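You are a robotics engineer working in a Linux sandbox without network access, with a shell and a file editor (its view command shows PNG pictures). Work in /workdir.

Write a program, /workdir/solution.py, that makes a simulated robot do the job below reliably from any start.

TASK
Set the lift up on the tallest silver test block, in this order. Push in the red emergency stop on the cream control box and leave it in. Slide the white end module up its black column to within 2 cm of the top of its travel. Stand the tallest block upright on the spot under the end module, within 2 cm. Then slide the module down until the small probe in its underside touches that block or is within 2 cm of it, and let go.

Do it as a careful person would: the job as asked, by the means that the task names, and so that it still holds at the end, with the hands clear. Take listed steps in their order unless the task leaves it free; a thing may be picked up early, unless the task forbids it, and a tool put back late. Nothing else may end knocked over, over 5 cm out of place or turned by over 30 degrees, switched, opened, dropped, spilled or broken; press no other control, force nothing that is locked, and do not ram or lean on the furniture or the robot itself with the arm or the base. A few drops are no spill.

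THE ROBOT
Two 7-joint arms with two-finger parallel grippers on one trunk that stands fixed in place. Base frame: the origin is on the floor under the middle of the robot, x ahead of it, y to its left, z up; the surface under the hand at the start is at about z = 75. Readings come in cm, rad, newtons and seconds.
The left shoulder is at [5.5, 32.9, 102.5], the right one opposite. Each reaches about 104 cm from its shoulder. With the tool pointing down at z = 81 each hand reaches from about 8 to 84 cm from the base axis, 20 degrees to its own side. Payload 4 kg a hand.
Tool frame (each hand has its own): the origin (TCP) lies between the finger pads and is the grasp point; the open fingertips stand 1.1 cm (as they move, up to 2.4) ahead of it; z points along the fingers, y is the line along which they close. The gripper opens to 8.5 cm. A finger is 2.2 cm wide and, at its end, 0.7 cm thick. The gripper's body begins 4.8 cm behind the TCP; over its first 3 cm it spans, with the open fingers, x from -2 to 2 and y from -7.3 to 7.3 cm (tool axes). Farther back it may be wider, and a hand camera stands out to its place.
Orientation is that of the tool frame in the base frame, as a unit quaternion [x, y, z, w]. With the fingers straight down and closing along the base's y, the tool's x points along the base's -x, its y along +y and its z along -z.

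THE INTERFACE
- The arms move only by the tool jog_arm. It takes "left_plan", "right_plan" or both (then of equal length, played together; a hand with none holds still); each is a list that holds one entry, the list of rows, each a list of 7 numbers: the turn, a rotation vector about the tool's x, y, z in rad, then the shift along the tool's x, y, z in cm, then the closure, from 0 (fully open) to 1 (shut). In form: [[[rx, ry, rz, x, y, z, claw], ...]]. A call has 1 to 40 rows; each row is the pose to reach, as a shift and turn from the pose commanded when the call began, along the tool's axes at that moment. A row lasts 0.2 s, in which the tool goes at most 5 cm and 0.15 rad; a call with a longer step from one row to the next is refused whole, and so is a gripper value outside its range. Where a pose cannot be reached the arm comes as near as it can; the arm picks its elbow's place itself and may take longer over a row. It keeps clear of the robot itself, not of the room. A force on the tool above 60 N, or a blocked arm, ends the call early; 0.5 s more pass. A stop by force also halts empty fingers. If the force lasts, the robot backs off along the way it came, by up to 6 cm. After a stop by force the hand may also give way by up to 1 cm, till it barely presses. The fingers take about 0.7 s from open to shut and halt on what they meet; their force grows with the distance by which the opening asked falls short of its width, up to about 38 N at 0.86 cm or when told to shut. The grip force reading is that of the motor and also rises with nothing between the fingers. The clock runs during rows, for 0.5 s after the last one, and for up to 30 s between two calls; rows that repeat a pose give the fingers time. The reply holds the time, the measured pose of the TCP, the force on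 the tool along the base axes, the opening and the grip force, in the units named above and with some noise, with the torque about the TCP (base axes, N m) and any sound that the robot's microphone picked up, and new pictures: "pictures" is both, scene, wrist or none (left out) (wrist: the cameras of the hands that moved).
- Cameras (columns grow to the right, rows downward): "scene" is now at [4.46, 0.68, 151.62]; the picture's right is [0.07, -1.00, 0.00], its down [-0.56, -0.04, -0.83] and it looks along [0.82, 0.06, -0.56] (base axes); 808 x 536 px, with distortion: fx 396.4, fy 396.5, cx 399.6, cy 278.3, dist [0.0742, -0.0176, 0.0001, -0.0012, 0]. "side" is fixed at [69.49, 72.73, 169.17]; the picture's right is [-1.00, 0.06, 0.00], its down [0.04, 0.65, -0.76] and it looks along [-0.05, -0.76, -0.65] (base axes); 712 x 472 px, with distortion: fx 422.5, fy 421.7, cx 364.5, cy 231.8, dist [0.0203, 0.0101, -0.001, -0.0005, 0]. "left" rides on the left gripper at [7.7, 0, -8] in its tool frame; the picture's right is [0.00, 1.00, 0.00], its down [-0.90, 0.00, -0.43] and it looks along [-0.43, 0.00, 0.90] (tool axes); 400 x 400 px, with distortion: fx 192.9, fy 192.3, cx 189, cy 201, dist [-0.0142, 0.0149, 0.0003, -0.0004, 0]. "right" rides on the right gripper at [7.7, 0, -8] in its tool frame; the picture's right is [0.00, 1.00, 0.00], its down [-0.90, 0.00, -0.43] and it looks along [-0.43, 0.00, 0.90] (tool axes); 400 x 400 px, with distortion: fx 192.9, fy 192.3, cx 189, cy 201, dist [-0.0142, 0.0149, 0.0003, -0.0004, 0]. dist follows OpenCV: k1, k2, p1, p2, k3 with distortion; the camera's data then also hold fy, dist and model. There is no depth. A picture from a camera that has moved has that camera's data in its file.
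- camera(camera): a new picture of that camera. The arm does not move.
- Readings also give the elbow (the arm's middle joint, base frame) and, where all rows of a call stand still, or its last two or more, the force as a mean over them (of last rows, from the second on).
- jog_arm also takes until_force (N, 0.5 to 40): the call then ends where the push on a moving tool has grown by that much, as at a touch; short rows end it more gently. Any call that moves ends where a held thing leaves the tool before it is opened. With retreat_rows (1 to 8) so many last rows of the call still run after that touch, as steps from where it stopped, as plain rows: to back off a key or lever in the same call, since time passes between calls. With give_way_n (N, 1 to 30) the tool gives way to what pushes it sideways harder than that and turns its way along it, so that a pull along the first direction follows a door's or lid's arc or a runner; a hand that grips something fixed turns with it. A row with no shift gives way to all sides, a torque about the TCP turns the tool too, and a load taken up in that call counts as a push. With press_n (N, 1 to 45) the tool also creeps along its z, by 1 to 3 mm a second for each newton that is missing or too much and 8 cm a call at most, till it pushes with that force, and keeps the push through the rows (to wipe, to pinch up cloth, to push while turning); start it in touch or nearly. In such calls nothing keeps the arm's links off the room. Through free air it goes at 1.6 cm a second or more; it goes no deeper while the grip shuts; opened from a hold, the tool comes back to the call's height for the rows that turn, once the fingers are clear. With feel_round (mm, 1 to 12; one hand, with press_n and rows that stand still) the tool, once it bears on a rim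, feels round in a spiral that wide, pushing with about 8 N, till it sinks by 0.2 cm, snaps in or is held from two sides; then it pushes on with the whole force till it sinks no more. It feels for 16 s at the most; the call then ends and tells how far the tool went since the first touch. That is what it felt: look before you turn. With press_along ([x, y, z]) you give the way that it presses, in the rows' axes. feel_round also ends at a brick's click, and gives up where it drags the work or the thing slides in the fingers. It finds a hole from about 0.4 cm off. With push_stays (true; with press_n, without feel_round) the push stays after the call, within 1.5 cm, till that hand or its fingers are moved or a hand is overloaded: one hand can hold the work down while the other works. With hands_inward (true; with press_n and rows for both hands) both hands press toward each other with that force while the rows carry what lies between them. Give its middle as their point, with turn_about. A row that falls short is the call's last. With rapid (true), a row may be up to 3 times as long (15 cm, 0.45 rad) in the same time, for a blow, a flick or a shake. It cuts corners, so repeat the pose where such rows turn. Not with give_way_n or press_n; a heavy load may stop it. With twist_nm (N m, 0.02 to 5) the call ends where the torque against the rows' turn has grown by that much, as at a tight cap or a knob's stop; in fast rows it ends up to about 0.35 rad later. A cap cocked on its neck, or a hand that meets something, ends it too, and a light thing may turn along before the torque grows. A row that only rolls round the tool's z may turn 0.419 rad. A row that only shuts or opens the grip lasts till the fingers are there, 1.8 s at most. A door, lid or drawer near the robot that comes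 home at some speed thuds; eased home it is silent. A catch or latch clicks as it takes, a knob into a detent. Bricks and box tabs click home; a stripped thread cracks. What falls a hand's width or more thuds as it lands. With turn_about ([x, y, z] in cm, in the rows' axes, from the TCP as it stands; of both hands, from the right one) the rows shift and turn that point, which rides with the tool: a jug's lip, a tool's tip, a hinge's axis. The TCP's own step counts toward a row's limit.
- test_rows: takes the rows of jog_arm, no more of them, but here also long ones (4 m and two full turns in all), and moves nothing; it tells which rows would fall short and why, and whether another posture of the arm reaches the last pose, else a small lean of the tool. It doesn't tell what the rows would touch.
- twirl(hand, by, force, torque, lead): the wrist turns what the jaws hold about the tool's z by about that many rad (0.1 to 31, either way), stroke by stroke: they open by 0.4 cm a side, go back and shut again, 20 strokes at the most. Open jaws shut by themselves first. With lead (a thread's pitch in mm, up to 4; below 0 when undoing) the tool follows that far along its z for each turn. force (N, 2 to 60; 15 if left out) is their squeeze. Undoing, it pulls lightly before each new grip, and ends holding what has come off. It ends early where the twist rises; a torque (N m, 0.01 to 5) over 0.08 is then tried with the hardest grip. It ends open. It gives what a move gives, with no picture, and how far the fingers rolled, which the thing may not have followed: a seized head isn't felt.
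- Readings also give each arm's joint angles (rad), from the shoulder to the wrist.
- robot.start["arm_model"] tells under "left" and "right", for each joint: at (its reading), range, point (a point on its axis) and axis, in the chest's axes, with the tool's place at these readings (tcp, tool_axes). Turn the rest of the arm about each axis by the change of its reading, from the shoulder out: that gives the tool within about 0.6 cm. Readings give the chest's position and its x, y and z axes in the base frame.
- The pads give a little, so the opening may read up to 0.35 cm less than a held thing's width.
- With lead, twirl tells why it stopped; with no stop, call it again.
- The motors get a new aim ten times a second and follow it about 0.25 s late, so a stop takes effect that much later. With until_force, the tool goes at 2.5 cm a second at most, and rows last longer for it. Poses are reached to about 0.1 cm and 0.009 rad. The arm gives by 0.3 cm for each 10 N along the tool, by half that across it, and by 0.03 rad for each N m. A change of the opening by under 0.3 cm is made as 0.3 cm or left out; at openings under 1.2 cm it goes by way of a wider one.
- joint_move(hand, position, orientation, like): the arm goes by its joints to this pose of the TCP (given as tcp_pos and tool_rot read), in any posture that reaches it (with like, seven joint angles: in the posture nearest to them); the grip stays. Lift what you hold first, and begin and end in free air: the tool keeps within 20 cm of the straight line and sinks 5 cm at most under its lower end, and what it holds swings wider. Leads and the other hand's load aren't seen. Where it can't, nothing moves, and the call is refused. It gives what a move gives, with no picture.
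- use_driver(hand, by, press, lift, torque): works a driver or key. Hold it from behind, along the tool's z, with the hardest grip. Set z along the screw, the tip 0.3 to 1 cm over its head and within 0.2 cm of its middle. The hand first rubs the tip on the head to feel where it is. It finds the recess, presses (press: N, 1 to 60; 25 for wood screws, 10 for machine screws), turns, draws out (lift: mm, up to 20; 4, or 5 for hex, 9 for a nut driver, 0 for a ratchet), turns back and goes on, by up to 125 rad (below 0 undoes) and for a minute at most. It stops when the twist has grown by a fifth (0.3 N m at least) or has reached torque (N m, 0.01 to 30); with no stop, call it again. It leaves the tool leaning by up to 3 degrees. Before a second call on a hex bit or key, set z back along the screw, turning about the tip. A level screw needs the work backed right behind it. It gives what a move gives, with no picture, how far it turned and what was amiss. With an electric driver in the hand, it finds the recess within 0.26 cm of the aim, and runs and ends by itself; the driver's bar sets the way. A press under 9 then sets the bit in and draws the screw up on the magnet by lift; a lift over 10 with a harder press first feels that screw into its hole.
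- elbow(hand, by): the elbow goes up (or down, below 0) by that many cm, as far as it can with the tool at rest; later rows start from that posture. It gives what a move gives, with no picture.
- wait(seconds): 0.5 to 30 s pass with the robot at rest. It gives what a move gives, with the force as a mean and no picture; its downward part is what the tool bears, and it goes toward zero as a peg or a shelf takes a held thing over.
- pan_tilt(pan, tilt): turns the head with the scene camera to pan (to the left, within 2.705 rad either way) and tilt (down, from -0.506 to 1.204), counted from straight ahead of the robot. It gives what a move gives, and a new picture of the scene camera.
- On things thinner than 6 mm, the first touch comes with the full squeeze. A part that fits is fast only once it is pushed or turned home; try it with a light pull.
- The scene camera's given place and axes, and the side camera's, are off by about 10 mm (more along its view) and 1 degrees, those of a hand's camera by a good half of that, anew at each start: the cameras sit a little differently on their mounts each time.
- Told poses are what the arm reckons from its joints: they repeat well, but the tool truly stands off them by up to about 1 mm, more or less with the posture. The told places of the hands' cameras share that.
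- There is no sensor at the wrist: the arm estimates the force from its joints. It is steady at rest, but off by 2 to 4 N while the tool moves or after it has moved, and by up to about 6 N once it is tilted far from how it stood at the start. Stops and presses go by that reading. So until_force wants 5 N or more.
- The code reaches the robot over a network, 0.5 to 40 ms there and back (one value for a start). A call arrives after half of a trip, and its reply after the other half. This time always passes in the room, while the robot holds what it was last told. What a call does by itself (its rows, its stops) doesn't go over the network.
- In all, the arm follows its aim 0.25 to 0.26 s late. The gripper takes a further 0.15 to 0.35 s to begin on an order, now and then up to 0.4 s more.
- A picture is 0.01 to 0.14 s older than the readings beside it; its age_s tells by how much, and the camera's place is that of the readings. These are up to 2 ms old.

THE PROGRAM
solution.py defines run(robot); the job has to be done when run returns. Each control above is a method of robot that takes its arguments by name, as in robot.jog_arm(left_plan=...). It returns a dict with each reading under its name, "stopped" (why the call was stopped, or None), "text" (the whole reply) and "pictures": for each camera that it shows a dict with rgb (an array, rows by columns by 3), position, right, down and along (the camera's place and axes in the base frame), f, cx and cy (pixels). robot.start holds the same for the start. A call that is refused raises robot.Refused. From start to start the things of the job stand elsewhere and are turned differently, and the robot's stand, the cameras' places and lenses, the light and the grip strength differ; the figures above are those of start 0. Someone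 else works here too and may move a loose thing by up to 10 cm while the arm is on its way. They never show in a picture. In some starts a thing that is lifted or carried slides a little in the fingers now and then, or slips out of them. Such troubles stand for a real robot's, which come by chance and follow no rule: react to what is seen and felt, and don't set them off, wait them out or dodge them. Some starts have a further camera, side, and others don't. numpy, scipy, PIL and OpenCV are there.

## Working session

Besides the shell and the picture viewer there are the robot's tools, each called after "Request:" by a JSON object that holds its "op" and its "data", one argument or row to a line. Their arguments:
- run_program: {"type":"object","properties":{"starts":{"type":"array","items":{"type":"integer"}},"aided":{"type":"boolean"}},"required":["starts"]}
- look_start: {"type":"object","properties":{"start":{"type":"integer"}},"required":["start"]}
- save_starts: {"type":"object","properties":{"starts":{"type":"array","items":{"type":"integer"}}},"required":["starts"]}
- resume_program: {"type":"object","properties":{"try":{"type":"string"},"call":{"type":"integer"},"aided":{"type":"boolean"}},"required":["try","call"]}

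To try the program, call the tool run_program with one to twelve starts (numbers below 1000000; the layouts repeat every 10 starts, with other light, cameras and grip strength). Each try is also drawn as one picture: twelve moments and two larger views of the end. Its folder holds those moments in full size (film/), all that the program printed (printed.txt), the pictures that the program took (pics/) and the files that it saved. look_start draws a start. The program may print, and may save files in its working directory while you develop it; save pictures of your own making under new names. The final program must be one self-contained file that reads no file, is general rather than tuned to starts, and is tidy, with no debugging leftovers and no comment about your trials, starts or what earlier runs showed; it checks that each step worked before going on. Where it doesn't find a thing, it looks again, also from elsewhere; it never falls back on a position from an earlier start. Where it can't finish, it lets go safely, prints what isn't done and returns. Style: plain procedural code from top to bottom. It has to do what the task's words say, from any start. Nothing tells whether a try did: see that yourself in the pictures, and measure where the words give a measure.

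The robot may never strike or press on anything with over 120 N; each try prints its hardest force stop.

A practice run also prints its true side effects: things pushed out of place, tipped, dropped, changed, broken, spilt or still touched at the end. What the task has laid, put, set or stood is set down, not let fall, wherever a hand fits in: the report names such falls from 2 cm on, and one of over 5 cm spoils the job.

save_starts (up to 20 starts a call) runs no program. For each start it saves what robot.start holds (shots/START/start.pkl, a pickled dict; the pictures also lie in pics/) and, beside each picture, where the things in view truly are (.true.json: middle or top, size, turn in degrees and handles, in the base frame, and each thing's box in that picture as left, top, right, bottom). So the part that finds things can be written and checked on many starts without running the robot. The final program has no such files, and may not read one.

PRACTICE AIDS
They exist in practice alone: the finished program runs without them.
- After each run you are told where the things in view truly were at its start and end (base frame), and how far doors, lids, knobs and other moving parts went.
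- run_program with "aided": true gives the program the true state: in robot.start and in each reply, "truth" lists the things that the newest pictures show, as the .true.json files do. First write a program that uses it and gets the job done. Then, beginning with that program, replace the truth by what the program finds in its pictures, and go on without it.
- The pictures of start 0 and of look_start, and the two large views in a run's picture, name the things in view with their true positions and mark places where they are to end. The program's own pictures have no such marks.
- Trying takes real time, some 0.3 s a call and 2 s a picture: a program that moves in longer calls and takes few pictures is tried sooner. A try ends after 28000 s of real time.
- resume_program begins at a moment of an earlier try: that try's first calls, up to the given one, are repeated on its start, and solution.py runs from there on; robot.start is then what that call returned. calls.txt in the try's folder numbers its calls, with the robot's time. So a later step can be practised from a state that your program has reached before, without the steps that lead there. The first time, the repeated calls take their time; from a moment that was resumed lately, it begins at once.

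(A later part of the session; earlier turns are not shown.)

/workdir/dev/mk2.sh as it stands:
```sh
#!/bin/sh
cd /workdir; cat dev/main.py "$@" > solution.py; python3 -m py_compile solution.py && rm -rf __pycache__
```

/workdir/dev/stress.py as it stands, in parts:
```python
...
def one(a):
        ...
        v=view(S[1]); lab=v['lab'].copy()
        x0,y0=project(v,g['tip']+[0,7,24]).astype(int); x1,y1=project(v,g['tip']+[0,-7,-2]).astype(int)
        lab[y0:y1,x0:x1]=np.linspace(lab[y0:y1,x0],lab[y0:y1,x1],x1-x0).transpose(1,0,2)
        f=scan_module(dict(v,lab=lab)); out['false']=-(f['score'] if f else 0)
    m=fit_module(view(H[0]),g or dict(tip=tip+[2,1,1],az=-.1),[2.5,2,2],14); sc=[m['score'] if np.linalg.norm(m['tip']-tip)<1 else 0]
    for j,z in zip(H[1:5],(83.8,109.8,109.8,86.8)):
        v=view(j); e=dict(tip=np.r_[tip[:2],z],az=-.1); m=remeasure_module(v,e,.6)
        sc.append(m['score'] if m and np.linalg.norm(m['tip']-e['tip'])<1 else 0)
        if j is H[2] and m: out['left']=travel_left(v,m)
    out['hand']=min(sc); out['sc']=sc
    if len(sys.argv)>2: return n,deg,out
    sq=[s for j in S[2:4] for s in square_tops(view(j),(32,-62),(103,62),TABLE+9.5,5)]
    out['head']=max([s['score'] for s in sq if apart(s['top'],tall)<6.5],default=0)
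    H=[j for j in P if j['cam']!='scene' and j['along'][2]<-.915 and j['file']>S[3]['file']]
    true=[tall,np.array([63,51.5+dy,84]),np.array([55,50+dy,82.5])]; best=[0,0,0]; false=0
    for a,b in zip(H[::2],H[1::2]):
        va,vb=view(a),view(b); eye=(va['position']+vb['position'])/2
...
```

```bash
cd /workdir && sed -n 1,450p dev/cand.py
```

```text
"""Sets the lift up on the tallest silver test block.

The head camera proposes where things are, and the hand cameras measure them by fitting their outlines.
Lengths are in cm and angles in rad, in the base frame unless said otherwise.
"""
import cv2
import numpy as np
from scipy.optimize import least_squares
from scipy.spatial.transform import Rotation as Rot

UP = np.array([0.0, 0.0, 1.0])
HANDS = ('left', 'right')
HAND_CAMERA = np.array([7.7, 0.0, -8.0])        # in the tool's axes
HEAD_POSES = ((0.3, 0.68), (-0.3, 0.68), (0.0, 0.5), (0.6, 0.8), (-0.6, 0.8), (0.0, 0.9))
TABLE = 75.0
STOP_HEIGHT = 7.0                               # of the stop's cap over the table, roughly
BLOCK_COUNT = 3
BLOCK_WIDTH = 3.6
BLOCK_GRIP = 3.8                                # the grip lies this far under a block's top
BLOCK_PITCH = np.radians(30)                    # leaning so little, the hand fits under the raised module
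CARRY_HEIGHT = 1.6                              # low, so that a block that slips stays upright
SHELL_WIDTH = 7.1
MODULE_GRIP = 13.1                              # the grip lies this far over the probe's tip
COLUMN_BEHIND = 30.0                            # from the probe to the column's front
COLUMN_OVER = 31.3                              # from the probe's tip to the column's top, at the top of travel
PROBE_GAP = 0.5


# ---------------------------------------------------------------- geometry

def unit(v):
    return v / (np.linalg.norm(v, axis=-1, keepdims=True) + 1e-9)


def heading(az):
    return np.stack([np.cos(az), np.sin(az), 0 * az], -1)


def bearing(origin, target):
    return np.arctan2(target[1] - origin[1], target[0] - origin[0])


def apart(a, b):
    """The distance between two points, seen from above."""
    return np.linalg.norm((a - b)[:2])


def quarter_turn(angle):
    """The angle less whole quarter turns, between -45 and 45 degrees."""
    return (angle + np.pi / 4) % (np.pi / 2) - np.pi / 4


def at_height(origin, through, z):
    """Where the line from origin through a point has the height z."""
    return origin + (through - origin) * np.asarray((z - origin[2]) / (through[..., 2] - origin[2]))[..., None]


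def tool_frame(az, pitch):
    """Tool axes that point toward az and down by pitch, with the fingers side by side and the camera on top."""
    z = np.cos(pitch) * heading(az) - np.sin(pitch) * UP
    x = np.sin(pitch) * heading(az) + np.cos(pitch) * UP
    return np.column_stack([x, np.cross(z, x), z])


# ---------------------------------------------------------------- arms

def tcp(rig, hand):
    return np.array(rig['now'][hand + '_tcp_pos'], float)


def tool_axes(rig, hand):
    return Rot.from_quat(rig['now'][hand + '_tool_rot']).as_matrix()


def opening(rig, hand):
    return rig['now'][hand + '_gripper_width']


def shoulder(rig, hand):
    return np.array(rig['arms'][hand]['point'][1]) + rig['now']['chest position']


def nearer_hand(rig, point):
    return min(HANDS, key=lambda hand: apart(shoulder(rig, hand), point))


def tool_at(rig, hand, angles):
    """The tool's place and axes at these joint angles."""
    arm = rig['arms'][hand]
    R, shift = np.eye(3), np.array(rig['now']['chest position'], float)
    for point, axis, turn in zip(np.array(arm['point']), np.array(arm['axis']), angles - np.array(arm['at'])):
        joint = R @ point + shift
        R = R @ cv2.Rodrigues(unit(axis) * turn)[0]
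        shift = joint - R @ point
    return R @ arm['tcp'] + shift, R @ np.array(arm['tool_axes']).T


def posture(rig, hand, p, R, swivel=0.0):
    """Joint angles for a tool pose, or None. The elbow is on top at swivel 0 and level, on the inside, at 1.57."""
    low, high = np.array(rig['arms'][hand]['range']).T
    az = (1 if hand == 'right' else -1) * bearing(shoulder(rig, hand), p - 31 * R[:, 2])
    wish = np.array([az + 0.3 * swivel, 0.6 + 0.6 * swivel, swivel, 1.4, 0, 0, -swivel])
    weight = np.array([0.02, 0.02, 0.5, 0.02, 0.03, 0.02, 0.03])

    def error(angles):
        at, axes = tool_at(rig, hand, angles)
        return np.r_[at - p, 30 * Rot.from_matrix(axes @ R.T).as_rotvec(), weight * (angles - wish)]

    seeds = [np.clip(wish + bend * np.eye(7)[5], low + 0.2, high - 0.2) for bend in (0.6, -0.6)]
    fits = [least_squares(error, seed, bounds=(low + 0.15, high - 0.15), xtol=1e-4, ftol=1e-4) for seed in seeds]
    best = min(fits, key=lambda fit: fit.cost)
    return best.x if np.linalg.norm(best.fun[:6]) < 0.15 else None


def swing(rig, hand, p, R, swivel=0.0):
    """Moves through free air by the joints; tells whether the hand got there."""
    angles = posture(rig, hand, p, R, swivel)
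    if angles is None:
        return False
    try:
        rig['now'] = rig['robot'].joint_move(hand=hand, position=p.tolist(), like=angles.tolist(),
                                             orientation=Rot.from_matrix(R).as_quat().tolist())
    except rig['robot'].Refused:
        return False
    note_axes(rig, hand, R)
    return np.linalg.norm(tcp(rig, hand) - p) < 1


def jog(rig, hand, shift, R=None, claw=None, step=3.0, **options):
    """Shifts the tool in a straight line while it turns to R; tells whether the move ran to its end."""
    start = rig['axes'][hand]
    R = start if R is None else R
    if claw is not None:
        rig['claw'][hand] = claw
    move = np.r_[Rot.from_matrix(start.T @ R).as_rotvec(), start.T @ shift]
    count = int(np.clip(np.ceil(max(np.linalg.norm(move[3:]) / step, np.linalg.norm(move[:3]) / 0.1)), 1, 40))
    rows = [[*(move * k / count).tolist(), rig['claw'][hand]] for k in range(1, count + 1)]
    rig['now'] = rig['robot'].jog_arm(**{hand + '_plan': [rows]}, pictures='none', **options)
    note_axes(rig, hand, R)
    return not rig['now']['stopped']


def note_axes(rig, hand, R):
    """Keeps the commanded axes, from which the next rows count, unless the tool fell well short of them."""
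    reached = tool_axes(rig, hand)
    rig['axes'][hand] = R if Rot.from_matrix(R.T @ reached).magnitude() < 0.08 else reached


def go(rig, hand, p, R=None, **options):
    """Moves the tool straight to a pose; tells whether it got there."""
    return jog(rig, hand, p - tcp(rig, hand), R, **options) and np.linalg.norm(tcp(rig, hand) - p) < 0.8


def set_claw(rig, hand, claw):
    jog(rig, hand, np.zeros(3), claw=claw)


def back_off(rig, hand, by):
    jog(rig, hand, -by * rig['axes'][hand][:, 2], step=2.0)


def park(rig, hand):
    """Takes the hand up and aside, out of the head camera's view."""
    side = 1 if hand == 'left' else -1
    p = np.array([45.0, 52.0 * side, TABLE + 39])
    if np.linalg.norm(tcp(rig, hand) - p) < 1:
        return
    if tcp(rig, hand)[2] < TABLE + 21:
        jog(rig, hand, (TABLE + 23 - tcp(rig, hand)[2]) * UP)
    if not swing(rig, hand, p, tool_frame(-side * np.radians(15), np.radians(55))):
        raise RuntimeError(f'the {hand} arm cannot move aside')


# ---------------------------------------------------------------- pictures

def as_view(picture):
    """A picture with its camera's axes, and its colours as lightness, redness and yellowness."""
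    lab = cv2.cvtColor(picture['rgb'].astype(np.float32) / 255, cv2.COLOR_RGB2Lab)
    return dict(picture, lab=cv2.GaussianBlur(lab, (0, 0), 0.6), position=np.array(picture['position'], float),
                axes=np.array([picture['right'], picture['down'], picture['along']], float))


def to_pixels(view, seen):
    """The pixels of points that are given in the camera's own axes."""
    depth = np.maximum(seen[..., 2], 0.1)
    x, y = np.clip(seen[..., 0] / depth, -2, 2), np.clip(seen[..., 1] / depth, -2, 2)
    k1, k2, p1, p2, k3 = view['dist']
    r = x * x + y * y
    gain = 1 + r * (k1 + r * (k2 + r * k3))
    return np.stack([view['f'] * (x * gain + 2 * p1 * x * y + p2 * (r + 2 * x * x)) + view['cx'],
                     view['fy'] * (y * gain + 2 * p2 * x * y + p1 * (r + 2 * y * y)) + view['cy']], -1)


def project(view, points):
    return to_pixels(view, (points - view['position']) @ view['axes'].T)


def in_picture(view, points):
    pixels = project(view, points)
    size = np.array(view['lab'].shape[1::-1])
    ahead = (points - view['position']) @ view['axes'][2] > 3
    return ahead & ((pixels > 4) & (pixels < size - 4)).all(-1)


def sight(view, pixel):
    """The direction in which a pixel looks."""
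    lens = np.array([[view['f'], 0, view['cx']], [0, view['fy'], view['cy']], [0, 0, 1]])
    x, y = cv2.undistortPoints(np.array([[pixel]], float), lens, np.array(view['dist'], float))[0, 0]
    return unit(np.array([x, y, 1]) @ view['axes'])


def colours_at(view, pixels):
    flat = pixels.reshape(-1, 2).astype(np.float32)
    grid = np.resize(flat, (len(flat) // 1024 + 1, 1024, 2))
    colours = cv2.remap(view['lab'], grid, None, cv2.INTER_LINEAR, borderMode=cv2.BORDER_REPLICATE)
    return colours.reshape(-1, 3)[:len(flat)].reshape(*pixels.shape[:-1], 3)


def colour_step(view, ends, reach, count=5):
    """The mean change of colour across lines whose two ends are given in pixels, up to reach pixels to each side."""
    start, run = ends[..., :1, :], ends[..., 1:, :] - ends[..., :1, :]
    points = start + run * ((np.arange(count) + 1) / (count + 1))[:, None]
    across = unit(run[..., ::-1] * [1, -1]) * reach
    return np.mean([colours_at(view, points + k * across) - colours_at(view, points - k * across)
                    for k in (1 / 3, 2 / 3, 1)], axis=(0, -2))


def edge_strength(view, ends, reach, count=5):
    return np.log1p(np.linalg.norm(colour_step(view, ends, reach, count) * [1, 1.5, 1.5], axis=-1) / 4)


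def climb(score, guess, spread, reach, rounds, count=300):
    """Cross-entropy search for the numbers with the best score(trials, reach), while the reach narrows."""
    chance = np.random.default_rng(0)
    best, cover = np.array(guess, float), np.diag(np.square(spread))
    for reach in np.geomspace(reach, 1.5, rounds):
        trials = np.vstack([best, chance.multivariate_normal(best, cover, count)])
        elite = trials[np.argsort(-score(trials, reach))[:count // 10]]
        best = elite.mean(0)
        cover = 1.2 * np.cov(elite.T) + 0.1 * cover
    return best, score(best[None], reach)[0]


def fit_mount(view, p, R, width):
    """How a hand's camera is shifted and rolled on its mount, from the dark outline of the open finger pads."""
    half, tip, root, inner, outer = 1.05, 1.0, -2.6, width / 2, width / 2 + 0.7
    pad = np.array([[-half, outer, root], [-half, inner, root], [-half, inner, tip],
                    [half, inner, tip], [half, outer, tip], [half, outer, tip - 0.9]])
    edges = np.stack([pad[:-1], pad[1:]], 1)
    edges = np.concatenate([edges, edges[:, ::-1] * [1, -1, 1]])
    seen = (edges @ R.T + p - view['position']) @ view['axes'].T
    spread = np.array([0.4, 0.4, 0.6, 0.008])

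    def score(trials, reach):
        moved = seen - trials[:, None, None, :3]
        rolled = moved - trials[:, None, None, 3:] * np.cross([0, 0, 1], moved)
        step = colour_step(view, to_pixels(view, rolled), reach)[..., 0]
        return (np.sign(step) * np.sqrt(np.abs(step))).mean(-1) - 0.02 * np.square(trials / spread).sum(-1)

    best, fit = climb(score, np.zeros(4), spread, 9, 20, 500)
    return dict(shift=best[:3], roll=best[3], score=fit)


def hand_view(rig, hand, picture=None):
    """A picture from the hand, corrected for its mount. That is fitted anew till the fingers were clearly seen."""
    view, mount = as_view(picture or rig['robot'].camera(camera=hand)['pictures'][hand]), rig['mount'][hand]
    if mount['score'] < 3.5 and opening(rig, hand) > 8.4:
        fit = fit_mount(view, tcp(rig, hand), tool_axes(rig, hand), opening(rig, hand))
        mount = rig['mount'][hand] = max(mount, fit, key=lambda mount: mount['score'])
    return dict(view, position=view['position'] + mount['shift'] @ view['axes'],
                axes=Rot.from_rotvec([0, 0, -mount['roll']]).as_matrix() @ view['axes'])


def head_view(rig, pan, tilt):
    for hand in HANDS:
        park(rig, hand)
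    rig['now'] = rig['robot'].pan_tilt(pan=pan, tilt=tilt)
    return as_view(rig['now']['pictures']['scene'])


def view_pair(rig, hand, p, R):
    """Two pictures from either side of a tool pose; none if it is out of reach."""
    aside = 8 * R[:, 1]
    if posture(rig, hand, p + aside, R) is None:
        return []
    park(rig, 'left' if hand == 'right' else 'right')
    if not swing(rig, hand, p - aside, R):
        return []
    first = hand_view(rig, hand)
    go(rig, hand, p + aside)
    return [first, hand_view(rig, hand)]


def look_down_at(rig, target, turn=0.0):
    """A pair of pictures from the nearer hand, with the target above the fingers."""
    hand = nearer_hand(rig, target)
    az = bearing(shoulder(rig, hand), target) + turn
    for elevation in np.radians([55, 68, 80]):
        R = tool_frame(az, elevation - np.radians(12))
        views = view_pair(rig, hand, target - 36 * tool_frame(az, elevation)[:, 2] - R @ HAND_CAMERA, R)
        if views:
            return views
    return []


# ---------------------------------------------------------------- the emergency stop

def sight_stop(view):
    """The line of sight to a red cap of about 3 cm with a yellow collar, or None."""
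    _, red, yellow = np.moveaxis(view['lab'], -1, 0)
    caps = cv2.morphologyEx(((red > 25) & (red > 0.9 * yellow)).astype(np.uint8), cv2.MORPH_CLOSE, np.ones((3, 3)))
    collar = (yellow > 36) & (np.abs(red) < 0.5 * yellow)
    rows, columns = np.indices(caps.shape)
    best, most = None, 0.2
    for outline in cv2.findContours(caps, cv2.RETR_EXTERNAL, cv2.CHAIN_APPROX_SIMPLE)[0]:
        blob = cv2.moments(cv2.convexHull(outline))
        if blob['m00'] < 15:
            continue
        middle, radius = np.array([blob['m10'], blob['m01']]) / blob['m00'], np.sqrt(blob['m00'] / np.pi)
        ray = sight(view, middle)
        depth = (TABLE + STOP_HEIGHT - view['position'][2]) / min(ray[2], -0.05) * (ray @ view['axes'][2])
        share = (collar & (np.hypot(columns - middle[0], rows - middle[1]) < 2.3 * radius)).sum() / blob['m00']
        if 1.0 < radius * depth / view['f'] < 2.4 and share > most:
            best, most = ray, share
    return best


def stop_at_height(view, z):
    ray = sight_stop(view)
    return None if ray is None else at_height(view['position'], view['position'] + ray, z)


def locate_stop(rig):
    """The top of the stop's cap, where the lines of sight from two hand pictures meet."""
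    for look, pose in enumerate(HEAD_POSES):
        guess = stop_at_height(head_view(rig, *pose), TABLE + STOP_HEIGHT)
        views = [] if guess is None else look_down_at(rig, guess, 0.4 * (look % 2))
        rays = [sight_stop(view) for view in views]
        if not rays or any(ray is None for ray in rays):
            continue
        across = [np.eye(3) - np.outer(ray, ray) for ray in rays]
        cap = np.linalg.solve(sum(across), sum(a @ view['position'] for a, view in zip(across, views)))
        if np.linalg.norm(across[0] @ (cap - views[0]['position'])) < 0.5 and abs(cap[2] - TABLE - STOP_HEIGHT) < 3:
            return cap
    raise RuntimeError('the emergency stop was not found')


def push_cap(rig, hand, cap):
    """Centres the shut fingers over the cap and pushes; tells whether it was heard or seen to stay in."""
    for _ in range(4):
        go(rig, hand, cap + 7 * UP, claw=1.0, step=2.0)
        before = stop_at_height(hand_view(rig, hand), cap[2] - 0.4)
        if before is None:
            return False
        cap = before + 0.4 * UP
        if apart(cap, tcp(rig, hand)) < 0.6:
            break
    else:
        return False
    above = tcp(rig, hand)
    go(rig, hand, cap + 4 * UP, step=1.0, until_force=15)
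    jog(rig, hand, -4 * UP, step=0.25, until_force=25)
    clicked = 'click' in str(rig['now'].get('heard'))
    go(rig, hand, above, step=2.0)
    view = hand_view(rig, hand)
    sunk = [stop_at_height(view, before[2] - depth) for depth in (0, 0.7)]
    return clicked or (sunk[0] is not None and apart(sunk[1], before) < min(apart(sunk[0], before), 0.2))


def press_stop(rig):
    for _ in range(3):
        cap = locate_stop(rig)
        hand = nearer_hand(rig, cap)
        down = tool_frame(bearing(shoulder(rig, hand), cap), np.pi / 2)
        if not any(swing(rig, hand, cap + height * UP, down) for height in (18, 11)):
            continue
        set_claw(rig, hand, 1.0)
        pressed = push_cap(rig, hand, cap)
        back_off(rig, hand, 11)
        set_claw(rig, hand, 0.0)
        if pressed:
            return
    raise RuntimeError('the emergency stop does not stay in')


# ---------------------------------------------------------------- finding the module

def shell_points():
    """The module's white shell, a D-shaped prism, from the probe's tip; x runs along its arm toward the column."""
    arc = np.linspace(-np.pi / 2, np.pi / 2, 13)
    points = []
    for z, radius in ((1.3, 3.4), (1.6, 3.5), (19.3, 3.65), (19.85, 3.4), (20.05, 2.9)):
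        points += [[-radius * np.cos(a), radius * np.sin(a), z] for a in arc] + [[4.6, -radius, z], [4.6, radius, z]]
    return np.array(points)


def on_module(poses, points):
    """Points of the module in the base frame, for each pose: x, y, z of the probe's tip and the arm's direction."""
    along, across = heading(poses[:, 3:]), heading(poses[:, 3:] + np.pi / 2)
    return poses[:, None, :3] + points[:, :1] * along + points[:, 1:2] * across + points[:, 2:] * UP


def shell_outline(view, pose, count):
    """Evenly spread points of the shell that make its outline in a picture."""
    shell = shell_points()
    pixels = project(view, on_module(pose[None], shell)[0])
    loop = cv2.convexHull(pixels.astype(np.float32), returnPoints=False)[:, 0]
    loop = np.r_[loop, loop[0]]
    length = np.r_[0, np.cumsum(np.linalg.norm(np.diff(pixels[loop], axis=0), axis=1))]
    return np.stack([np.interp(np.linspace(0, length[-1], count + 1), length, axis) for axis in shell[loop].T], -1)


def unlike_white(colours):
    light, red, yellow = np.moveaxis(colours, -1, 0)
    return np.maximum(np.hypot(red, yellow) - 15, 0) / 6 + np.maximum(40 - light, 0) / 15


def module_score(view, poses, reach, count=40):
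    pixels = project(view, on_module(poses, shell_outline(view, poses.mean(0), count)))
    strength = edge_strength(view, np.stack([pixels[:, :-1], pixels[:, 1:]], 2), reach, 2)
    middle = pixels.mean(1, keepdims=True)
    filling = colours_at(view, middle + (pixels - middle) * np.resize([0.75, 0.4], count + 1)[:, None])
    return strength.mean(-1) - np.minimum(unlike_white(filling), 1.5).mean(-1)


def column_seen(view, poses, heights):
    """Whether a picture is black where the column stands for these poses, at these heights over the probe's tip."""
    line = on_module(poses, np.array([[COLUMN_BEHIND, 0, z] for z in heights]))
    return in_picture(view, line) & (colours_at(view, project(view, line))[..., 0] < 33)


def fit_module(view, module, spread, reach):
    """The module near the given one: its tip goes by the shell's outline, its arm's direction by the column."""
    def score(tips, reach):
        return module_score(view, np.c_[tips, np.full(len(tips), module['az'])], reach)

    tip, fit = climb(score, module['tip'], spread, reach, 16)
    poses = np.r_[tip, module['az']] + np.arange(-0.5, 0.5, 0.005)[:, None] * [0, 0, 0, 1]
    black = column_seen(view, poses, range(23, 29)).mean(-1) > 0.7
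    return dict(tip=tip, az=np.median(poses[black, 3]), score=fit) if black.any() else dict(module, score=0.0)


def scan_module(view):
    """The best fit of the shell anywhere over the bench, or None."""
    guesses = []
    for az in np.radians(np.arange(-40, 41, 5)):
        turn, distance, z = np.mgrid[-0.045:0.045:0.009, 55:115:4, TABLE + 3:TABLE + 40:1.5].reshape(3, -1)
        tips = view['position'] * [1, 1, 0] + distance[:, None] * heading(az + turn) + z[:, None] * UP
        axis = tips[:, None] + np.array([3, 8, 13, 18])[:, None] * UP
        white = (in_picture(view, axis) & (unlike_white(colours_at(view, project(view, axis))) < 0.4)).all(-1)
```

```bash
cd /workdir && sed -n 450,900p dev/cand.py
```

```text
        white = (in_picture(view, axis) & (unlike_white(colours_at(view, project(view, axis))) < 0.4)).all(-1)
        if white.any():
            poses = np.c_[tips, az + turn][white]
            score = module_score(view, poses, 4, 16)
            guesses.append(dict(tip=poses[score.argmax(), :3], az=poses[score.argmax(), 3], score=score.max()))
    guesses.sort(key=lambda guess: -guess['score'])
    fits = [fit_module(view, guess, [2, 0.7, 1.5], 4) for guess in guesses[:3]]
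    return max((fit for fit in fits if fit['score'] > 1.35), key=lambda fit: fit['score'], default=None)


def module_grip(module):
    """The level tool pose that holds the shell by its sides."""
    return module['tip'] + MODULE_GRIP * UP - 0.3 * heading(module['az']), tool_frame(module['az'], 0.0)


def locate_module(rig):
    """The module as the head finds it and a hand then measures it from in front."""
    for pose in HEAD_POSES[1:] + HEAD_POSES[:1]:
        guess = scan_module(head_view(rig, *pose))
        if guess is None:
            continue
        grip, R = module_grip(guess)
        hand = nearer_hand(rig, grip)
        if swing(rig, hand, grip - 19 * R[:, 2] + 5 * UP, R, 1.3):
            module = fit_module(hand_view(rig, hand), guess, [2.5, 2, 2], 14)
            if module['score'] > 1.05:
                return module
    raise RuntimeError('the end module was not found')


def travel_left(view, module):
    """How far the module can still rise, going by the top of its black column."""
    heights = np.arange(21, 65, 0.1)
    black = column_seen(view, np.r_[module['tip'], module['az']][None], heights)[0]
    return heights[black].max() - COLUMN_OVER if black.any() else np.inf


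# ---------------------------------------------------------------- sliding the module

def remeasure_module(view, module, spread):
    """The module's place in a close picture; its height is sought widely, since only that can change."""
    poses = np.r_[module['tip'], module['az']] + np.arange(-8, 8.1, 0.25)[:, None] * [0, 0, 1, 0]
    guess = dict(module, tip=poses[module_score(view, poses, 6).argmax(), :3])
    seen = fit_module(view, guess, [spread, spread, 0.4], 6)
    return seen if seen['score'] > 1.05 else None


def take_module(rig, hand, module, swivel):
    """Measures the module from just before it and grips it. Gives it as measured; None leaves the hand clear."""
    grip, R = module_grip(module)
    if np.linalg.norm(tcp(rig, hand) - grip) > 30 and not swing(rig, hand, grip - 19 * R[:, 2], R, swivel):
        return None
    module = swing(rig, hand, grip - 10 * R[:, 2], R, swivel) and remeasure_module(hand_view(rig, hand), module, 0.6)
    if module:
        grip, R = module_grip(module)
        if go(rig, hand, grip - 7 * R[:, 2], step=1.5) and go(rig, hand, grip, step=0.5, until_force=12):
            set_claw(rig, hand, 1.0)
            if abs(opening(rig, hand) - SHELL_WIDTH) < 0.6:
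                return module
            set_claw(rig, hand, 0.0)
    back_off(rig, hand, 10)
    return None


def release_module(rig, hand, module):
    """Lets go and backs off; gives the module as it is then seen, or None, and that picture."""
    expected = dict(module, tip=np.r_[module['tip'][:2], tcp(rig, hand)[2] - MODULE_GRIP])
    set_claw(rig, hand, 0.0)
    back_off(rig, hand, 10)
    view = hand_view(rig, hand)
    back_off(rig, hand, 9)
    return remeasure_module(view, expected, 0.2), view


def lift_to_stop(rig, hand):
    """Pulls upward in short strokes, never aiming more than one stroke ahead, till the hand rises no further."""
    aim = tcp(rig, hand)[2]
    for _ in range(60):
        before = tcp(rig, hand)[2]
        whole = jog(rig, hand, (before + 3 - aim) * UP, step=0.6)
        aim = before + 3 if whole else tcp(rig, hand)[2]
        if tcp(rig, hand)[2] - before < 0.3:
            return


def raise_module(rig):
    """Slides the module up to the top of its travel. With its elbow level the arm lifts best."""
    module = None
    for swivel in (1.55, 1.3, 1.7, 1.55):
        module = module or locate_module(rig)
        hand = nearer_hand(rig, module['tip'])
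        module = take_module(rig, hand, module, swivel)
        if module is None:
            continue
        lift_to_stop(rig, hand)
        module, view = release_module(rig, hand, module)
        if module and travel_left(view, module) < 1.3:
            return module
    raise RuntimeError('the end module does not go to the top')


def lower_module(rig, module, block):
    """Slides the module down till its probe is just over the block; gives the module as it is left."""
    for swivel in (1.3, 1.1, 1.5, 1.3):
        module = module or locate_module(rig)
        hand = nearer_hand(rig, module['tip'])
        module = take_module(rig, hand, module, swivel)
        if module is None:
            continue
        goal = tcp(rig, hand)[2] + block['top'][2] + PROBE_GAP - module['tip'][2]
        for _ in range(4):
            drop = tcp(rig, hand)[2] - goal
            if drop < 0.2:
                break
            jog(rig, hand, -drop * UP, step=0.8 if drop > 4 else 0.3, until_force=35)
        module, _ = release_module(rig, hand, module)
        if module and module['tip'][2] - block['top'][2] < 1.4:
            return module
    raise RuntimeError('the end module does not come down to the block')


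# ---------------------------------------------------------------- finding blocks

def top_corners(top, yaw):
    return top[:, None] + BLOCK_WIDTH / np.sqrt(2) * heading(yaw[:, None] + np.pi / 4 + np.arange(4) * np.pi / 2)


def block_edges(view, top, yaw):
    """The edges of upright blocks in pixels, and how much each counts.

    They are the two near and two far edges of the top, the three nearest upright ones and two at the foot.
    """
    to_eye = view['position'] - top
    toward = np.arctan2(to_eye[:, 1], to_eye[:, 0])
    nearest = toward + quarter_turn(yaw + np.pi / 4 - toward)
    upper = top_corners(top, nearest - 3 * np.pi / 4)
    corners = project(view, np.concatenate([upper, upper[:, :3] * [1, 1, 0] + TABLE * UP], 1))
    facing = (heading(nearest[:, None] + [-np.pi / 4, np.pi / 4]) * to_eye[:, None]).sum(-1) - BLOCK_WIDTH / 2
    left, right = np.clip(facing.T / np.linalg.norm(to_eye, axis=-1) / 0.15, 0, 1) / 2
    one = np.ones(len(top))
    return (corners[:, [[0, 1], [1, 2], [2, 3], [3, 0], [0, 4], [1, 5], [2, 6], [4, 5], [5, 6]]],
            np.stack([one, one, one, one, left, one / 2, right, left, right], -1))


def tint(colours):
    """How far these colours are from the slightly bluish grey of silver."""
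    return np.hypot(colours[..., 1], colours[..., 2] + 2)


def unlike_silver(view, corners):
    """How patchy, coloured or dark the faces with these corner pixels are; 0 for plain silver."""
    middle = corners.mean(-2, keepdims=True)
    rim = np.concatenate([corners, (corners + np.roll(corners, 1, -2)) / 2], -2)
    colours = colours_at(view, np.concatenate([middle, middle + 0.65 * (rim - middle)], -2))
    mean, patchy = colours.mean(-2), np.linalg.norm(colours.std(-2) * [0.5, 1.5, 1.5], axis=-1)
    return np.log1p((patchy / 6) ** 2) + np.maximum(tint(mean) - 11, 0) / 8 + np.maximum(33 - mean[..., 0], 0) / 10


def top_score(view, top, yaw, reach, count, silver):
    corners = project(view, top_corners(top, yaw))
    strength = edge_strength(view, corners[:, [[0, 1], [1, 2], [2, 3], [3, 0]]], reach, count)
    return strength.mean(-1) + strength.min(-1) - silver * unlike_silver(view, corners)


def block_score(views, top, yaw, reach):
    scores = []
    for view in views:
        ends, weights = block_edges(view, top, yaw)
        strength = edge_strength(view, ends, reach)
        scores.append(np.average(strength, -1, weights) + 0.4 * strength[:, :4].min(-1)
                      - unlike_silver(view, ends[:, :4, 0]))
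    return np.mean(scores, 0)


def square_tops(view, low, high, z, count):
    """The silver squares at the height z that stand out most in a picture, between two corners of the bench."""
    tops = np.mgrid[low[0]:high[0]:0.4, low[1]:high[1]:0.4, z:z + 1:2].reshape(3, -1).T
    colour = colours_at(view, project(view, tops))
    tops = tops[in_picture(view, tops) & (colour[:, 0] > 25) & (tint(colour) < 16)]
    if not len(tops):
        return []
    reach = max(2.0, 0.6 * view['f'] / np.linalg.norm(tops - view['position'], axis=1).mean())
    yaws = np.arange(6) * np.pi / 12
    scores = np.array([top_score(view, tops, np.full(len(tops), yaw), reach, 2, 1.5) for yaw in yaws])
    score, yaw = scores.max(0), yaws[scores.argmax(0)]
    squares = []
    while len(squares) < count and score.max() > 0.5:
        best = score.argmax()
        squares.append(dict(top=tops[best], yaw=yaw[best], score=score[best]))
        score[np.linalg.norm(tops - tops[best], axis=1) < 2.5] = 0
    return squares


def fit_block(views, square, heights):
    """The upright block whose top is the given square of the first picture."""
    eye = views[0]['position']
    tops = at_height(eye, square['top'], heights)
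    top = tops[block_score(views, tops, np.full(len(tops), square['yaw']), 2.5).argmax()]

    def moved(trials):
        return at_height(eye, top + trials[:, :3] * [1, 1, 0], top[2] + trials[:, 2])

    best, score = climb(lambda trials, reach: block_score(views, moved(trials), trials[:, 3], reach),
                        [0, 0, 0, square['yaw']], [0.3, 0.3, 0.5, 0.12], 3, 9, 200)
    return dict(top=moved(best[None])[0], yaw=best[3], score=score)


def blocks_around(views, top, leeway, bar):
    """The blocks within 15 cm of a place whose height is within leeway of it and whose score is over the bar."""
    squares = square_tops(views[0], top - 15, top + 15, top[2], 4) if views else []
    blocks = [fit_block(views, square, top[2] + np.arange(0.5 - leeway, leeway - 0.4, 0.25)) for square in squares]
    return [block for block in blocks if block['score'] > bar and abs(block['top'][2] - top[2]) < leeway]


def locate_tallest(rig, spot, known=None):
    """Measures every block that the head can see and gives the tallest, which has to match one known from before.

    While a block is missing it looks again from other angles and follows up fainter sightings.
    """
    blocks = []
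    for look, (head_bar, hand_bar, turn) in enumerate(((2.7, 1.6, 0.0), (2.4, 1.55, 0.4), (2.2, 1.4, -0.4))):
        squares = [square for pose in HEAD_POSES[2 * look:2 * look + 2]
                   for square in square_tops(head_view(rig, *pose), (32, -62), (spot[0] + 8, 62), TABLE + 9.5, 5)]
        tried = []
        for square in sorted(squares, key=lambda square: -square['score']):
            place, settled = square['top'], tried + [block['top'] for block in blocks]
            if square['score'] < head_bar or any(apart(place, other) < 6.5 for other in settled):
                continue
            tried.append(place)
            found = blocks_around(look_down_at(rig, place, turn), place, 5.5, hand_bar)
            for block in sorted(found, key=lambda block: -block['score']):
                if all(apart(block['top'], other['top']) > 3 for other in blocks):
                    blocks.append(block)
        tallest = max(blocks, key=lambda block: block['top'][2], default=None)
        if tallest and (tallest['top'][2] > known['top'][2] - 1 if known else len(blocks) >= BLOCK_COUNT or look == 2):
            return tallest
    raise RuntimeError('the tallest block was not found')


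def resight_block(rig, hand, block):
    """The block as the hand sees it now, or None."""
    return max(blocks_around([hand_view(rig, hand)], block['top'], 1.5, 1.3), default=None,
               key=lambda seen: seen['score'] - apart(seen['top'], block['top']) / 30)


def held_top(rig, hand):
    """The middle of the top of the block between the fingers, or None."""
    if abs(opening(rig, hand) - BLOCK_WIDTH) > 0.5:
        return None
    view, grip = hand_view(rig, hand), tcp(rig, hand)
    az = bearing(np.zeros(2), tool_axes(rig, hand)[:, 2])
    axes = np.array([heading(az), heading(az + np.pi / 2), UP])

    def score(trials, reach):
        return top_score(view, grip + trials @ axes, np.full(len(trials), az), reach, 7, 0.4)

    grid = np.mgrid[-3:2.5:0.12, -0.3:0.31:0.15, 0:5:0.15].reshape(3, -1).T
    best, fit = climb(score, grid[score(grid, 5).argmax()], [0.1, 0.1, 0.15], 5, 8, 200)
    return grip + best @ axes if fit > 1.5 else None


def stands_under(rig, module, block):
    """Whether the block is still in its place, seen from low down since the module hides its top."""
    hand = nearer_hand(rig, module['tip'])
    for turn in (0, 0.3):
        az = module['az'] + turn
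        if not swing(rig, hand, block['top'] - 22 * heading(az) + 12 * UP, tool_frame(az, np.radians(10)), 1.3):
            continue
        view = hand_view(rig, hand)
        tops = block['top'] + np.mgrid[-1:1.01:0.1, -1:1.01:0.1, 0:1].reshape(3, -1).T
        ends, weights = block_edges(view, tops, np.full(len(tops), block['yaw']))
        if np.average(edge_strength(view, ends, 2), -1, weights * [1, 1, 0, 0, 2, 2, 2, 1, 1]).max() > 0.9:
            return True
    return False


# ---------------------------------------------------------------- moving the block

def block_grip(block, az):
    """The tool pose that holds the block square to its faces, pointing about toward az."""
    return block['top'] - BLOCK_GRIP * UP, tool_frame(az + quarter_turn(block['yaw'] - az), BLOCK_PITCH)


def hover_before(rig, hand, block):
    """Swings to above and before the handiest face of the block; gives the way the hand points, or None."""
    ahead = bearing(shoulder(rig, hand), block['top'])
    turns = quarter_turn(block['yaw'] - ahead) + np.array([0, -np.pi / 2, np.pi / 2])
    for az in ahead + turns[np.argsort(np.abs(turns))]:
        grip, R = block_grip(block, az)
        if all(posture(rig, hand, grip - back * R[:, 2], R, 0.4) is not None for back in (0, 8)):
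            if any(swing(rig, hand, grip - back * heading(az) + 16 * UP, R, 0.4) for back in (12, 8)):
                return az
    return None


def take_block(rig, hand, block):
    """Closes in on the block, looking at it on the way, and grips it. Gives it as last seen, and whether it is held."""
    az = hover_before(rig, hand, block)
    if az is None:
        raise RuntimeError('the tallest block is out of reach')
    for _ in range(2):
        seen = resight_block(rig, hand, block)
        if seen is None or apart(seen['top'], block['top']) > 2 or abs(quarter_turn(seen['yaw'] - az)) > 0.25:
            return seen, False
        grip, R = block_grip(seen, az)
        if not go(rig, hand, grip - 7.5 * R[:, 2], R):
            return seen, False
    if go(rig, hand, grip, step=1.0, until_force=12):
        set_claw(rig, hand, 1.0)
        if abs(opening(rig, hand) - BLOCK_WIDTH) < 0.5:
            return seen, True
        set_claw(rig, hand, 0.0)
    back_off(rig, hand, 8)
    return seen, False


def set_down(rig, hand, height):
    """Lowers the held block, whose foot is about that high over the table, till it bears; lets go and backs off."""
    goal = tcp(rig, hand)[2] - height - 0.3
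    for _ in range(2):
        if tcp(rig, hand)[2] - goal > 0.45:
            jog(rig, hand, (goal - tcp(rig, hand)[2]) * UP, step=0.2, until_force=10)
    set_claw(rig, hand, 0.0)
    back_off(rig, hand, 8)


def carry_block(rig, hand, block, spot):
    """Carries the block low over the table and sets it down on the spot, or sooner if it slides in the fingers.

    Gives the block where it should now stand.
    """
    top = held_top(rig, hand)
    if top is None:
        set_down(rig, hand, 0)
        return block
    standing, final = top[2], bearing(shoulder(rig, hand), spot)
    jog(rig, hand, CARRY_HEIGHT * UP, step=0.5)
    height = CARRY_HEIGHT
    for _ in range(8):
        az = bearing(np.zeros(2), rig['axes'][hand][:, 2])
        share = 1 / np.ceil(apart(spot, top) / 15 + 0.01)
        R = tool_frame(az + share * (final - az), BLOCK_PITCH)
        whole = jog(rig, hand, share * (spot - top) * [1, 1, 0], R, step=1.5)
        top = held_top(rig, hand)
        if top is None:
            top = tcp(rig, hand)
            break
        height = top[2] - standing
        if not whole or height < CARRY_HEIGHT - 1 or apart(spot, top) < 0.35:
            break
    az = bearing(np.zeros(2), rig['axes'][hand][:, 2])
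    set_down(rig, hand, height)
    return dict(block, top=np.r_[top[:2], block['top'][2]], yaw=az)


def place_block(rig, module):
    """Stands the tallest block under the probe; gives it as it is seen there."""
    spot = module['tip']
    hand = nearer_hand(rig, spot)
    block = locate_tallest(rig, spot)
    for _ in range(10):
        park(rig, 'left' if hand == 'right' else 'right')
        seen, held = take_block(rig, hand, block)
        if held:
            block = carry_block(rig, hand, seen, spot)
            seen = resight_block(rig, hand, block)
        if tcp(rig, hand)[2] < TABLE + 20:
            jog(rig, hand, 13 * UP - 6 * unit(rig['axes'][hand][:, 2] * [1, 1, 0]))
        if seen and apart(seen['top'], spot) < 0.9:
            return seen
        block = seen or locate_tallest(rig, spot, block)
    raise RuntimeError('the tallest block does not get onto the spot')


# ---------------------------------------------------------------- the job

def let_go(rig):
    """Puts down what a hand still holds and takes the hands clear."""
    for hand in HANDS:
        try:
            if rig['claw'][hand] and abs(opening(rig, hand) - BLOCK_WIDTH) < 0.5:
                set_down(rig, hand, CARRY_HEIGHT)
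            elif rig['claw'][hand]:
                set_claw(rig, hand, 0.0)
                back_off(rig, hand, 15)
            park(rig, hand)
        except (RuntimeError, rig['robot'].Refused) as trouble:
            print(f'The {hand} hand stays where it is: {trouble}')


def run(robot):
    rig = {'robot': robot, 'now': robot.start, 'arms': robot.start['arm_model'], 'claw': {}, 'axes': {}, 'mount': {}}
    for hand in HANDS:
        rig['claw'][hand] = 0.0
        rig['axes'][hand] = tool_axes(rig, hand)
        rig['mount'][hand] = dict(shift=np.zeros(3), roll=0.0, score=1.2)
        hand_view(rig, hand, robot.start['pictures'].get(hand))
    steps = ['push in the emergency stop', 'slide the module up', 'stand the block under it', 'slide the module down']
    done = 0
    try:
        press_stop(rig)
        for _ in range(3):
            done = 1
            module = raise_module(rig)
            done = 2
            block = place_block(rig, module)
            done = 3
            module = lower_module(rig, module, block)
            if stands_under(rig, module, block):
                done = 4
                print(f"Done: the block stands {apart(block['top'], module['tip']):.1f} cm off the spot, "
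                      f"and the probe is {module['tip'][2] - block['top'][2]:.1f} cm over it.")
                break
        else:
            done = 2
            raise RuntimeError('the block is not seen under the lowered module')
    except (RuntimeError, robot.Refused) as trouble:
        print(f"Not done: {', '.join(steps[done:])}; {trouble}.")
    let_go(rig)
```

```bash
cd /workdir && dev/mk2.sh && sed -i 's/if j is H\[2\] and m:/if len(H)>2 and j is H[2] and m:/' dev/stress.py && nproc && export OMP_NUM_THREADS=1 OPENBLAS_NUM_THREADS=1 && (time timeout 560 python3 dev/stress.py cand) 2>&1 | tail -75
```

```text
2
[]
none
   stop [(4.0, 29), (4.0, 32), (4.0, 39), (4.0, 100)]
   scan [(1.95, 327), (1.97, 512), (1.98, 108), (1.99, 956)]
   false [(9.0, 29), (9.0, 32), (9.0, 39), (9.0, 100)]
   hand [(1.36, 103), (1.37, 101), (1.39, 843), (1.4, 108)]
   left [(9.0, 39), (9.0, 738)]
   head [(3.06, 217), (3.07, 327), (3.09, 956), (3.14, 104)]
   fhead [(-2.0, 104), (-2.0, 107), (-1.0, 29), (0.0, 32)]
   pair [(1.76, 103), (1.82, 101), (1.82, 437), (1.86, 217)]
   others [(1.83, 217), (1.87, 327), (1.87, 1061), (1.95, 108)]
   fpair [(-1.55, 104), (-1.09, 624), (-0.95, 101), (-0.91, 100)]
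   resight [(1.64, 624), (1.7, 104), (1.75, 103), (1.75, 108)]
dim
   stop [(4.0, 29), (4.0, 32), (4.0, 39), (4.0, 100)]
   scan [(1.82, 327), (1.82, 512), (1.84, 108), (1.85, 109)]
   false [(9.0, 29), (9.0, 32), (9.0, 39), (9.0, 100)]
   hand [(1.16, 101), (1.22, 103), (1.27, 843), (1.27, 1061)]
   left [(9.0, 39), (9.0, 738)]
   head [(2.85, 217), (2.87, 327), (2.87, 956), (2.93, 101)]
   fhead [(-2.0, 107), (-1.0, 104), (0.0, 29), (0.0, 32)]
   pair [(1.61, 103), (1.66, 101), (1.66, 437), (1.7, 217)]
   others [(1.67, 217), (1.71, 1061), (1.73, 327), (1.79, 108)]
   fpair [(-1.03, 104), (-0.9, 327), (-0.88, 100), (-0.85, 32)]
   resight [(1.61, 103), (1.61, 108), (1.61, 624), (1.66, 104)]
warm
   stop [(4.0, 29), (4.0, 32), (4.0, 39), (4.0, 100)]
   scan [(1.95, 327), (1.96, 108), (1.96, 512), (1.98, 956)]
   false [(9.0, 29), (9.0, 32), (9.0, 39), (9.0, 100)]
   hand [(1.35, 29), (1.35, 101), (1.35, 103), (1.35, 956)]
   left [(9.0, 39), (9.0, 738)]
   head [(2.94, 327), (2.98, 956), (3.0, 217), (3.07, 101)]
   fhead [(-2.0, 29), (-2.0, 104), (0.0, 32), (0.0, 39)]
   pair [(1.71, 105), (1.73, 103), (1.79, 101), (1.79, 437)]
   others [(1.55, 105), (1.79, 217), (1.79, 327), (1.83, 1061)]
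   fpair [(-1.58, 104), (-1.11, 624), (-0.98, 100), (-0.91, 32)]
   resight [(1.54, 624), (1.62, 104), (1.7, 103), (1.71, 108)]
cool
   stop [(4.0, 29), (4.0, 32), (4.0, 39), (4.0, 100)]
   scan [(1.97, 327), (1.99, 512), (2.0, 108), (2.0, 956)]
   false [(9.0, 29), (9.0, 32), (9.0, 39), (9.0, 100)]
   hand [(1.37, 103), (1.38, 101), (1.41, 108), (1.42, 1061)]
   left [(9.0, 39), (9.0, 738)]
   head [(3.17, 217), (3.19, 104), (3.21, 327), (3.23, 956)]
   fhead [(-4.0, 107), (-3.0, 104), (-2.0, 100), (-1.0, 29)]
   pair [(1.79, 103), (1.85, 101), (1.85, 437), (1.91, 105)]
   others [(1.66, 327), (1.88, 217), (1.9, 1061), (1.96, 104)]
   fpair [(-1.52, 104), (-1.07, 624), (-0.98, 101), (-0.92, 108)]
   resight [(1.22, 624), (1.76, 104), (1.77, 103), (1.79, 108)]
bright
   stop [(4.0, 29), (4.0, 32), (4.0, 39), (4.0, 100)]
   scan [(2.05, 327), (2.07, 108), (2.07, 512), (2.08, 109)]
   false [(9.0, 29), (9.0, 32), (9.0, 39), (9.0, 100)]
   hand [(1.22, 843), (1.34, 1179), (1.44, 103), (1.45, 101)]
   left [(9.0, 39), (9.0, 738)]
   head [(3.2, 327), (3.24, 217), (3.25, 956), (3.28, 104)]
   fhead [(-3.0, 107), (-2.0, 29), (-2.0, 100), (-2.0, 104)]
   pair [(1.86, 103), (1.92, 101), (1.92, 437), (1.95, 217)]
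   others [(1.94, 217), (1.98, 1061), (2.02, 104), (2.04, 327)]
   fpair [(-1.62, 104), (-1.14, 624), (-1.09, 109), (-0.99, 327)]
   resight [(1.55, 104), (1.74, 624), (1.84, 103), (1.86, 108)]

real	2m24.123s
user	4m18.625s
sys	0m4.403s
```

```bash
cd /workdir && export OMP_NUM_THREADS=1 OPENBLAS_NUM_THREADS=1 && (time timeout 560 python3 dev/stress.py main) 2>&1 | tail -75
```

```text
[(101, [1.62, 1.38, 1.39, 1.42, 1.15]), (103, [1.44, 1.27, 1.25, 1.39, 1.28]), (1061, [1.67, 1.31, 1.25, 1.43, 1.43])]
none
   stop [(4.0, 29), (4.0, 32), (4.0, 39), (4.0, 100)]
   scan [(1.88, 512), (1.89, 327), (1.93, 109), (1.97, 108)]
   false [(9.0, 29), (9.0, 32), (9.0, 39), (9.0, 100)]
   hand [(1.15, 101), (1.25, 103), (1.25, 1061), (1.34, 956)]
   left [(9.0, 39), (9.0, 738)]
   head [(3.06, 217), (3.07, 327), (3.09, 956), (3.14, 104)]
   fhead [(-2.0, 104), (-1.0, 107), (0.0, 29), (0.0, 32)]
   pair [(1.76, 103), (1.82, 101), (1.82, 437), (1.86, 217)]
   others [(1.83, 217), (1.87, 327), (1.87, 1061), (1.95, 108)]
   fpair [(-1.36, 104), (-0.87, 327), (-0.85, 102), (-0.84, 100)]
   resight [(1.64, 624), (1.7, 104), (1.75, 103), (1.75, 108)]
dim
   stop [(4.0, 29), (4.0, 32), (4.0, 39), (4.0, 100)]
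   scan [(1.54, 512), (1.57, 327), (1.6, 109), (1.64, 217)]
   false [(9.0, 29), (9.0, 32), (9.0, 39), (9.0, 100)]
   hand [(0.0, 100), (0.0, 101), (0.0, 103), (0.0, 1061)]
   left [(9.0, 738), (9.0, 1061)]
   head [(2.69, 217), (2.87, 327), (2.87, 956), (2.93, 101)]
   fhead [(0.0, 29), (0.0, 32), (0.0, 39), (0.0, 100)]
   pair [(1.58, 101), (1.61, 103), (1.63, 217), (1.66, 437)]
   others [(1.57, 217), (1.57, 1061), (1.73, 327), (1.79, 108)]
   fpair [(-1.03, 104), (-0.88, 327), (-0.85, 32), (-0.79, 107)]
   resight [(1.59, 101), (1.61, 103), (1.61, 108), (1.61, 624)]
warm
   stop [(4.0, 29), (4.0, 32), (4.0, 39), (4.0, 100)]
   scan [(0.0, 32), (0.0, 39), (0.0, 101), (0.0, 437)]
   false [(9.0, 29), (9.0, 32), (9.0, 39), (9.0, 100)]
   hand [(0.0, 29), (0.0, 32), (0.0, 101), (0.0, 103)]
   left [(9.0, 738), (9.0, 956)]
   head [(2.94, 327), (2.98, 956), (3.0, 217), (3.07, 101)]
   fhead [(-2.0, 104), (-1.0, 29), (0.0, 32), (0.0, 39)]
   pair [(1.69, 105), (1.73, 103), (1.79, 101), (1.79, 437)]
   others [(1.53, 105), (1.79, 217), (1.79, 327), (1.83, 1061)]
   fpair [(-1.38, 104), (-0.81, 624), (-0.77, 327), (-0.76, 107)]
   resight [(1.54, 624), (1.62, 104), (1.7, 103), (1.71, 108)]
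cool
   stop [(4.0, 29), (4.0, 32), (4.0, 39), (4.0, 100)]
   scan [(0.0, 107), (1.89, 512), (1.91, 327), (1.93, 109)]
   false [(9.0, 29), (9.0, 32), (9.0, 39), (9.0, 100)]
   hand [(1.16, 101), (1.18, 217), (1.26, 1061), (1.27, 103)]
   left [(9.0, 39), (9.0, 738)]
   head [(0.0, 107), (3.17, 217), (3.19, 104), (3.21, 327)]
   fhead [(-4.0, 107), (-3.0, 104), (-2.0, 100), (-1.0, 109)]
   pair [(1.64, 217), (1.74, 107), (1.75, 624), (1.77, 104)]
   others [(1.54, 104), (1.66, 327), (1.87, 217), (1.9, 108)]
   fpair [(-1.33, 104), (-0.91, 327), (-0.9, 102), (-0.88, 100)]
   resight [(1.17, 624), (1.37, 104), (1.72, 217), (1.75, 107)]
bright
   stop [(4.0, 29), (4.0, 32), (4.0, 39), (4.0, 100)]
   scan [(2.02, 32), (2.05, 109), (2.05, 327), (2.06, 512)]
   false [(9.0, 29), (9.0, 32), (9.0, 39), (9.0, 100)]
   hand [(1.22, 843), (1.34, 1179), (1.36, 101), (1.37, 956)]
   left [(9.0, 39), (9.0, 738)]
   head [(3.2, 327), (3.24, 217), (3.25, 956), (3.28, 104)]
   fhead [(-2.0, 29), (-2.0, 104), (-2.0, 107), (-1.0, 100)]
   pair [(1.86, 103), (1.92, 101), (1.92, 437), (1.95, 217)]
   others [(1.94, 217), (1.98, 1061), (2.02, 104), (2.04, 327)]
   fpair [(-1.62, 104), (-1.11, 624), (-0.9, 100), (-0.89, 327)]
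   resight [(1.55, 104), (1.74, 624), (1.84, 103), (1.86, 108)]

real	2m58.952s
user	5m29.328s
sys	0m5.841s
```

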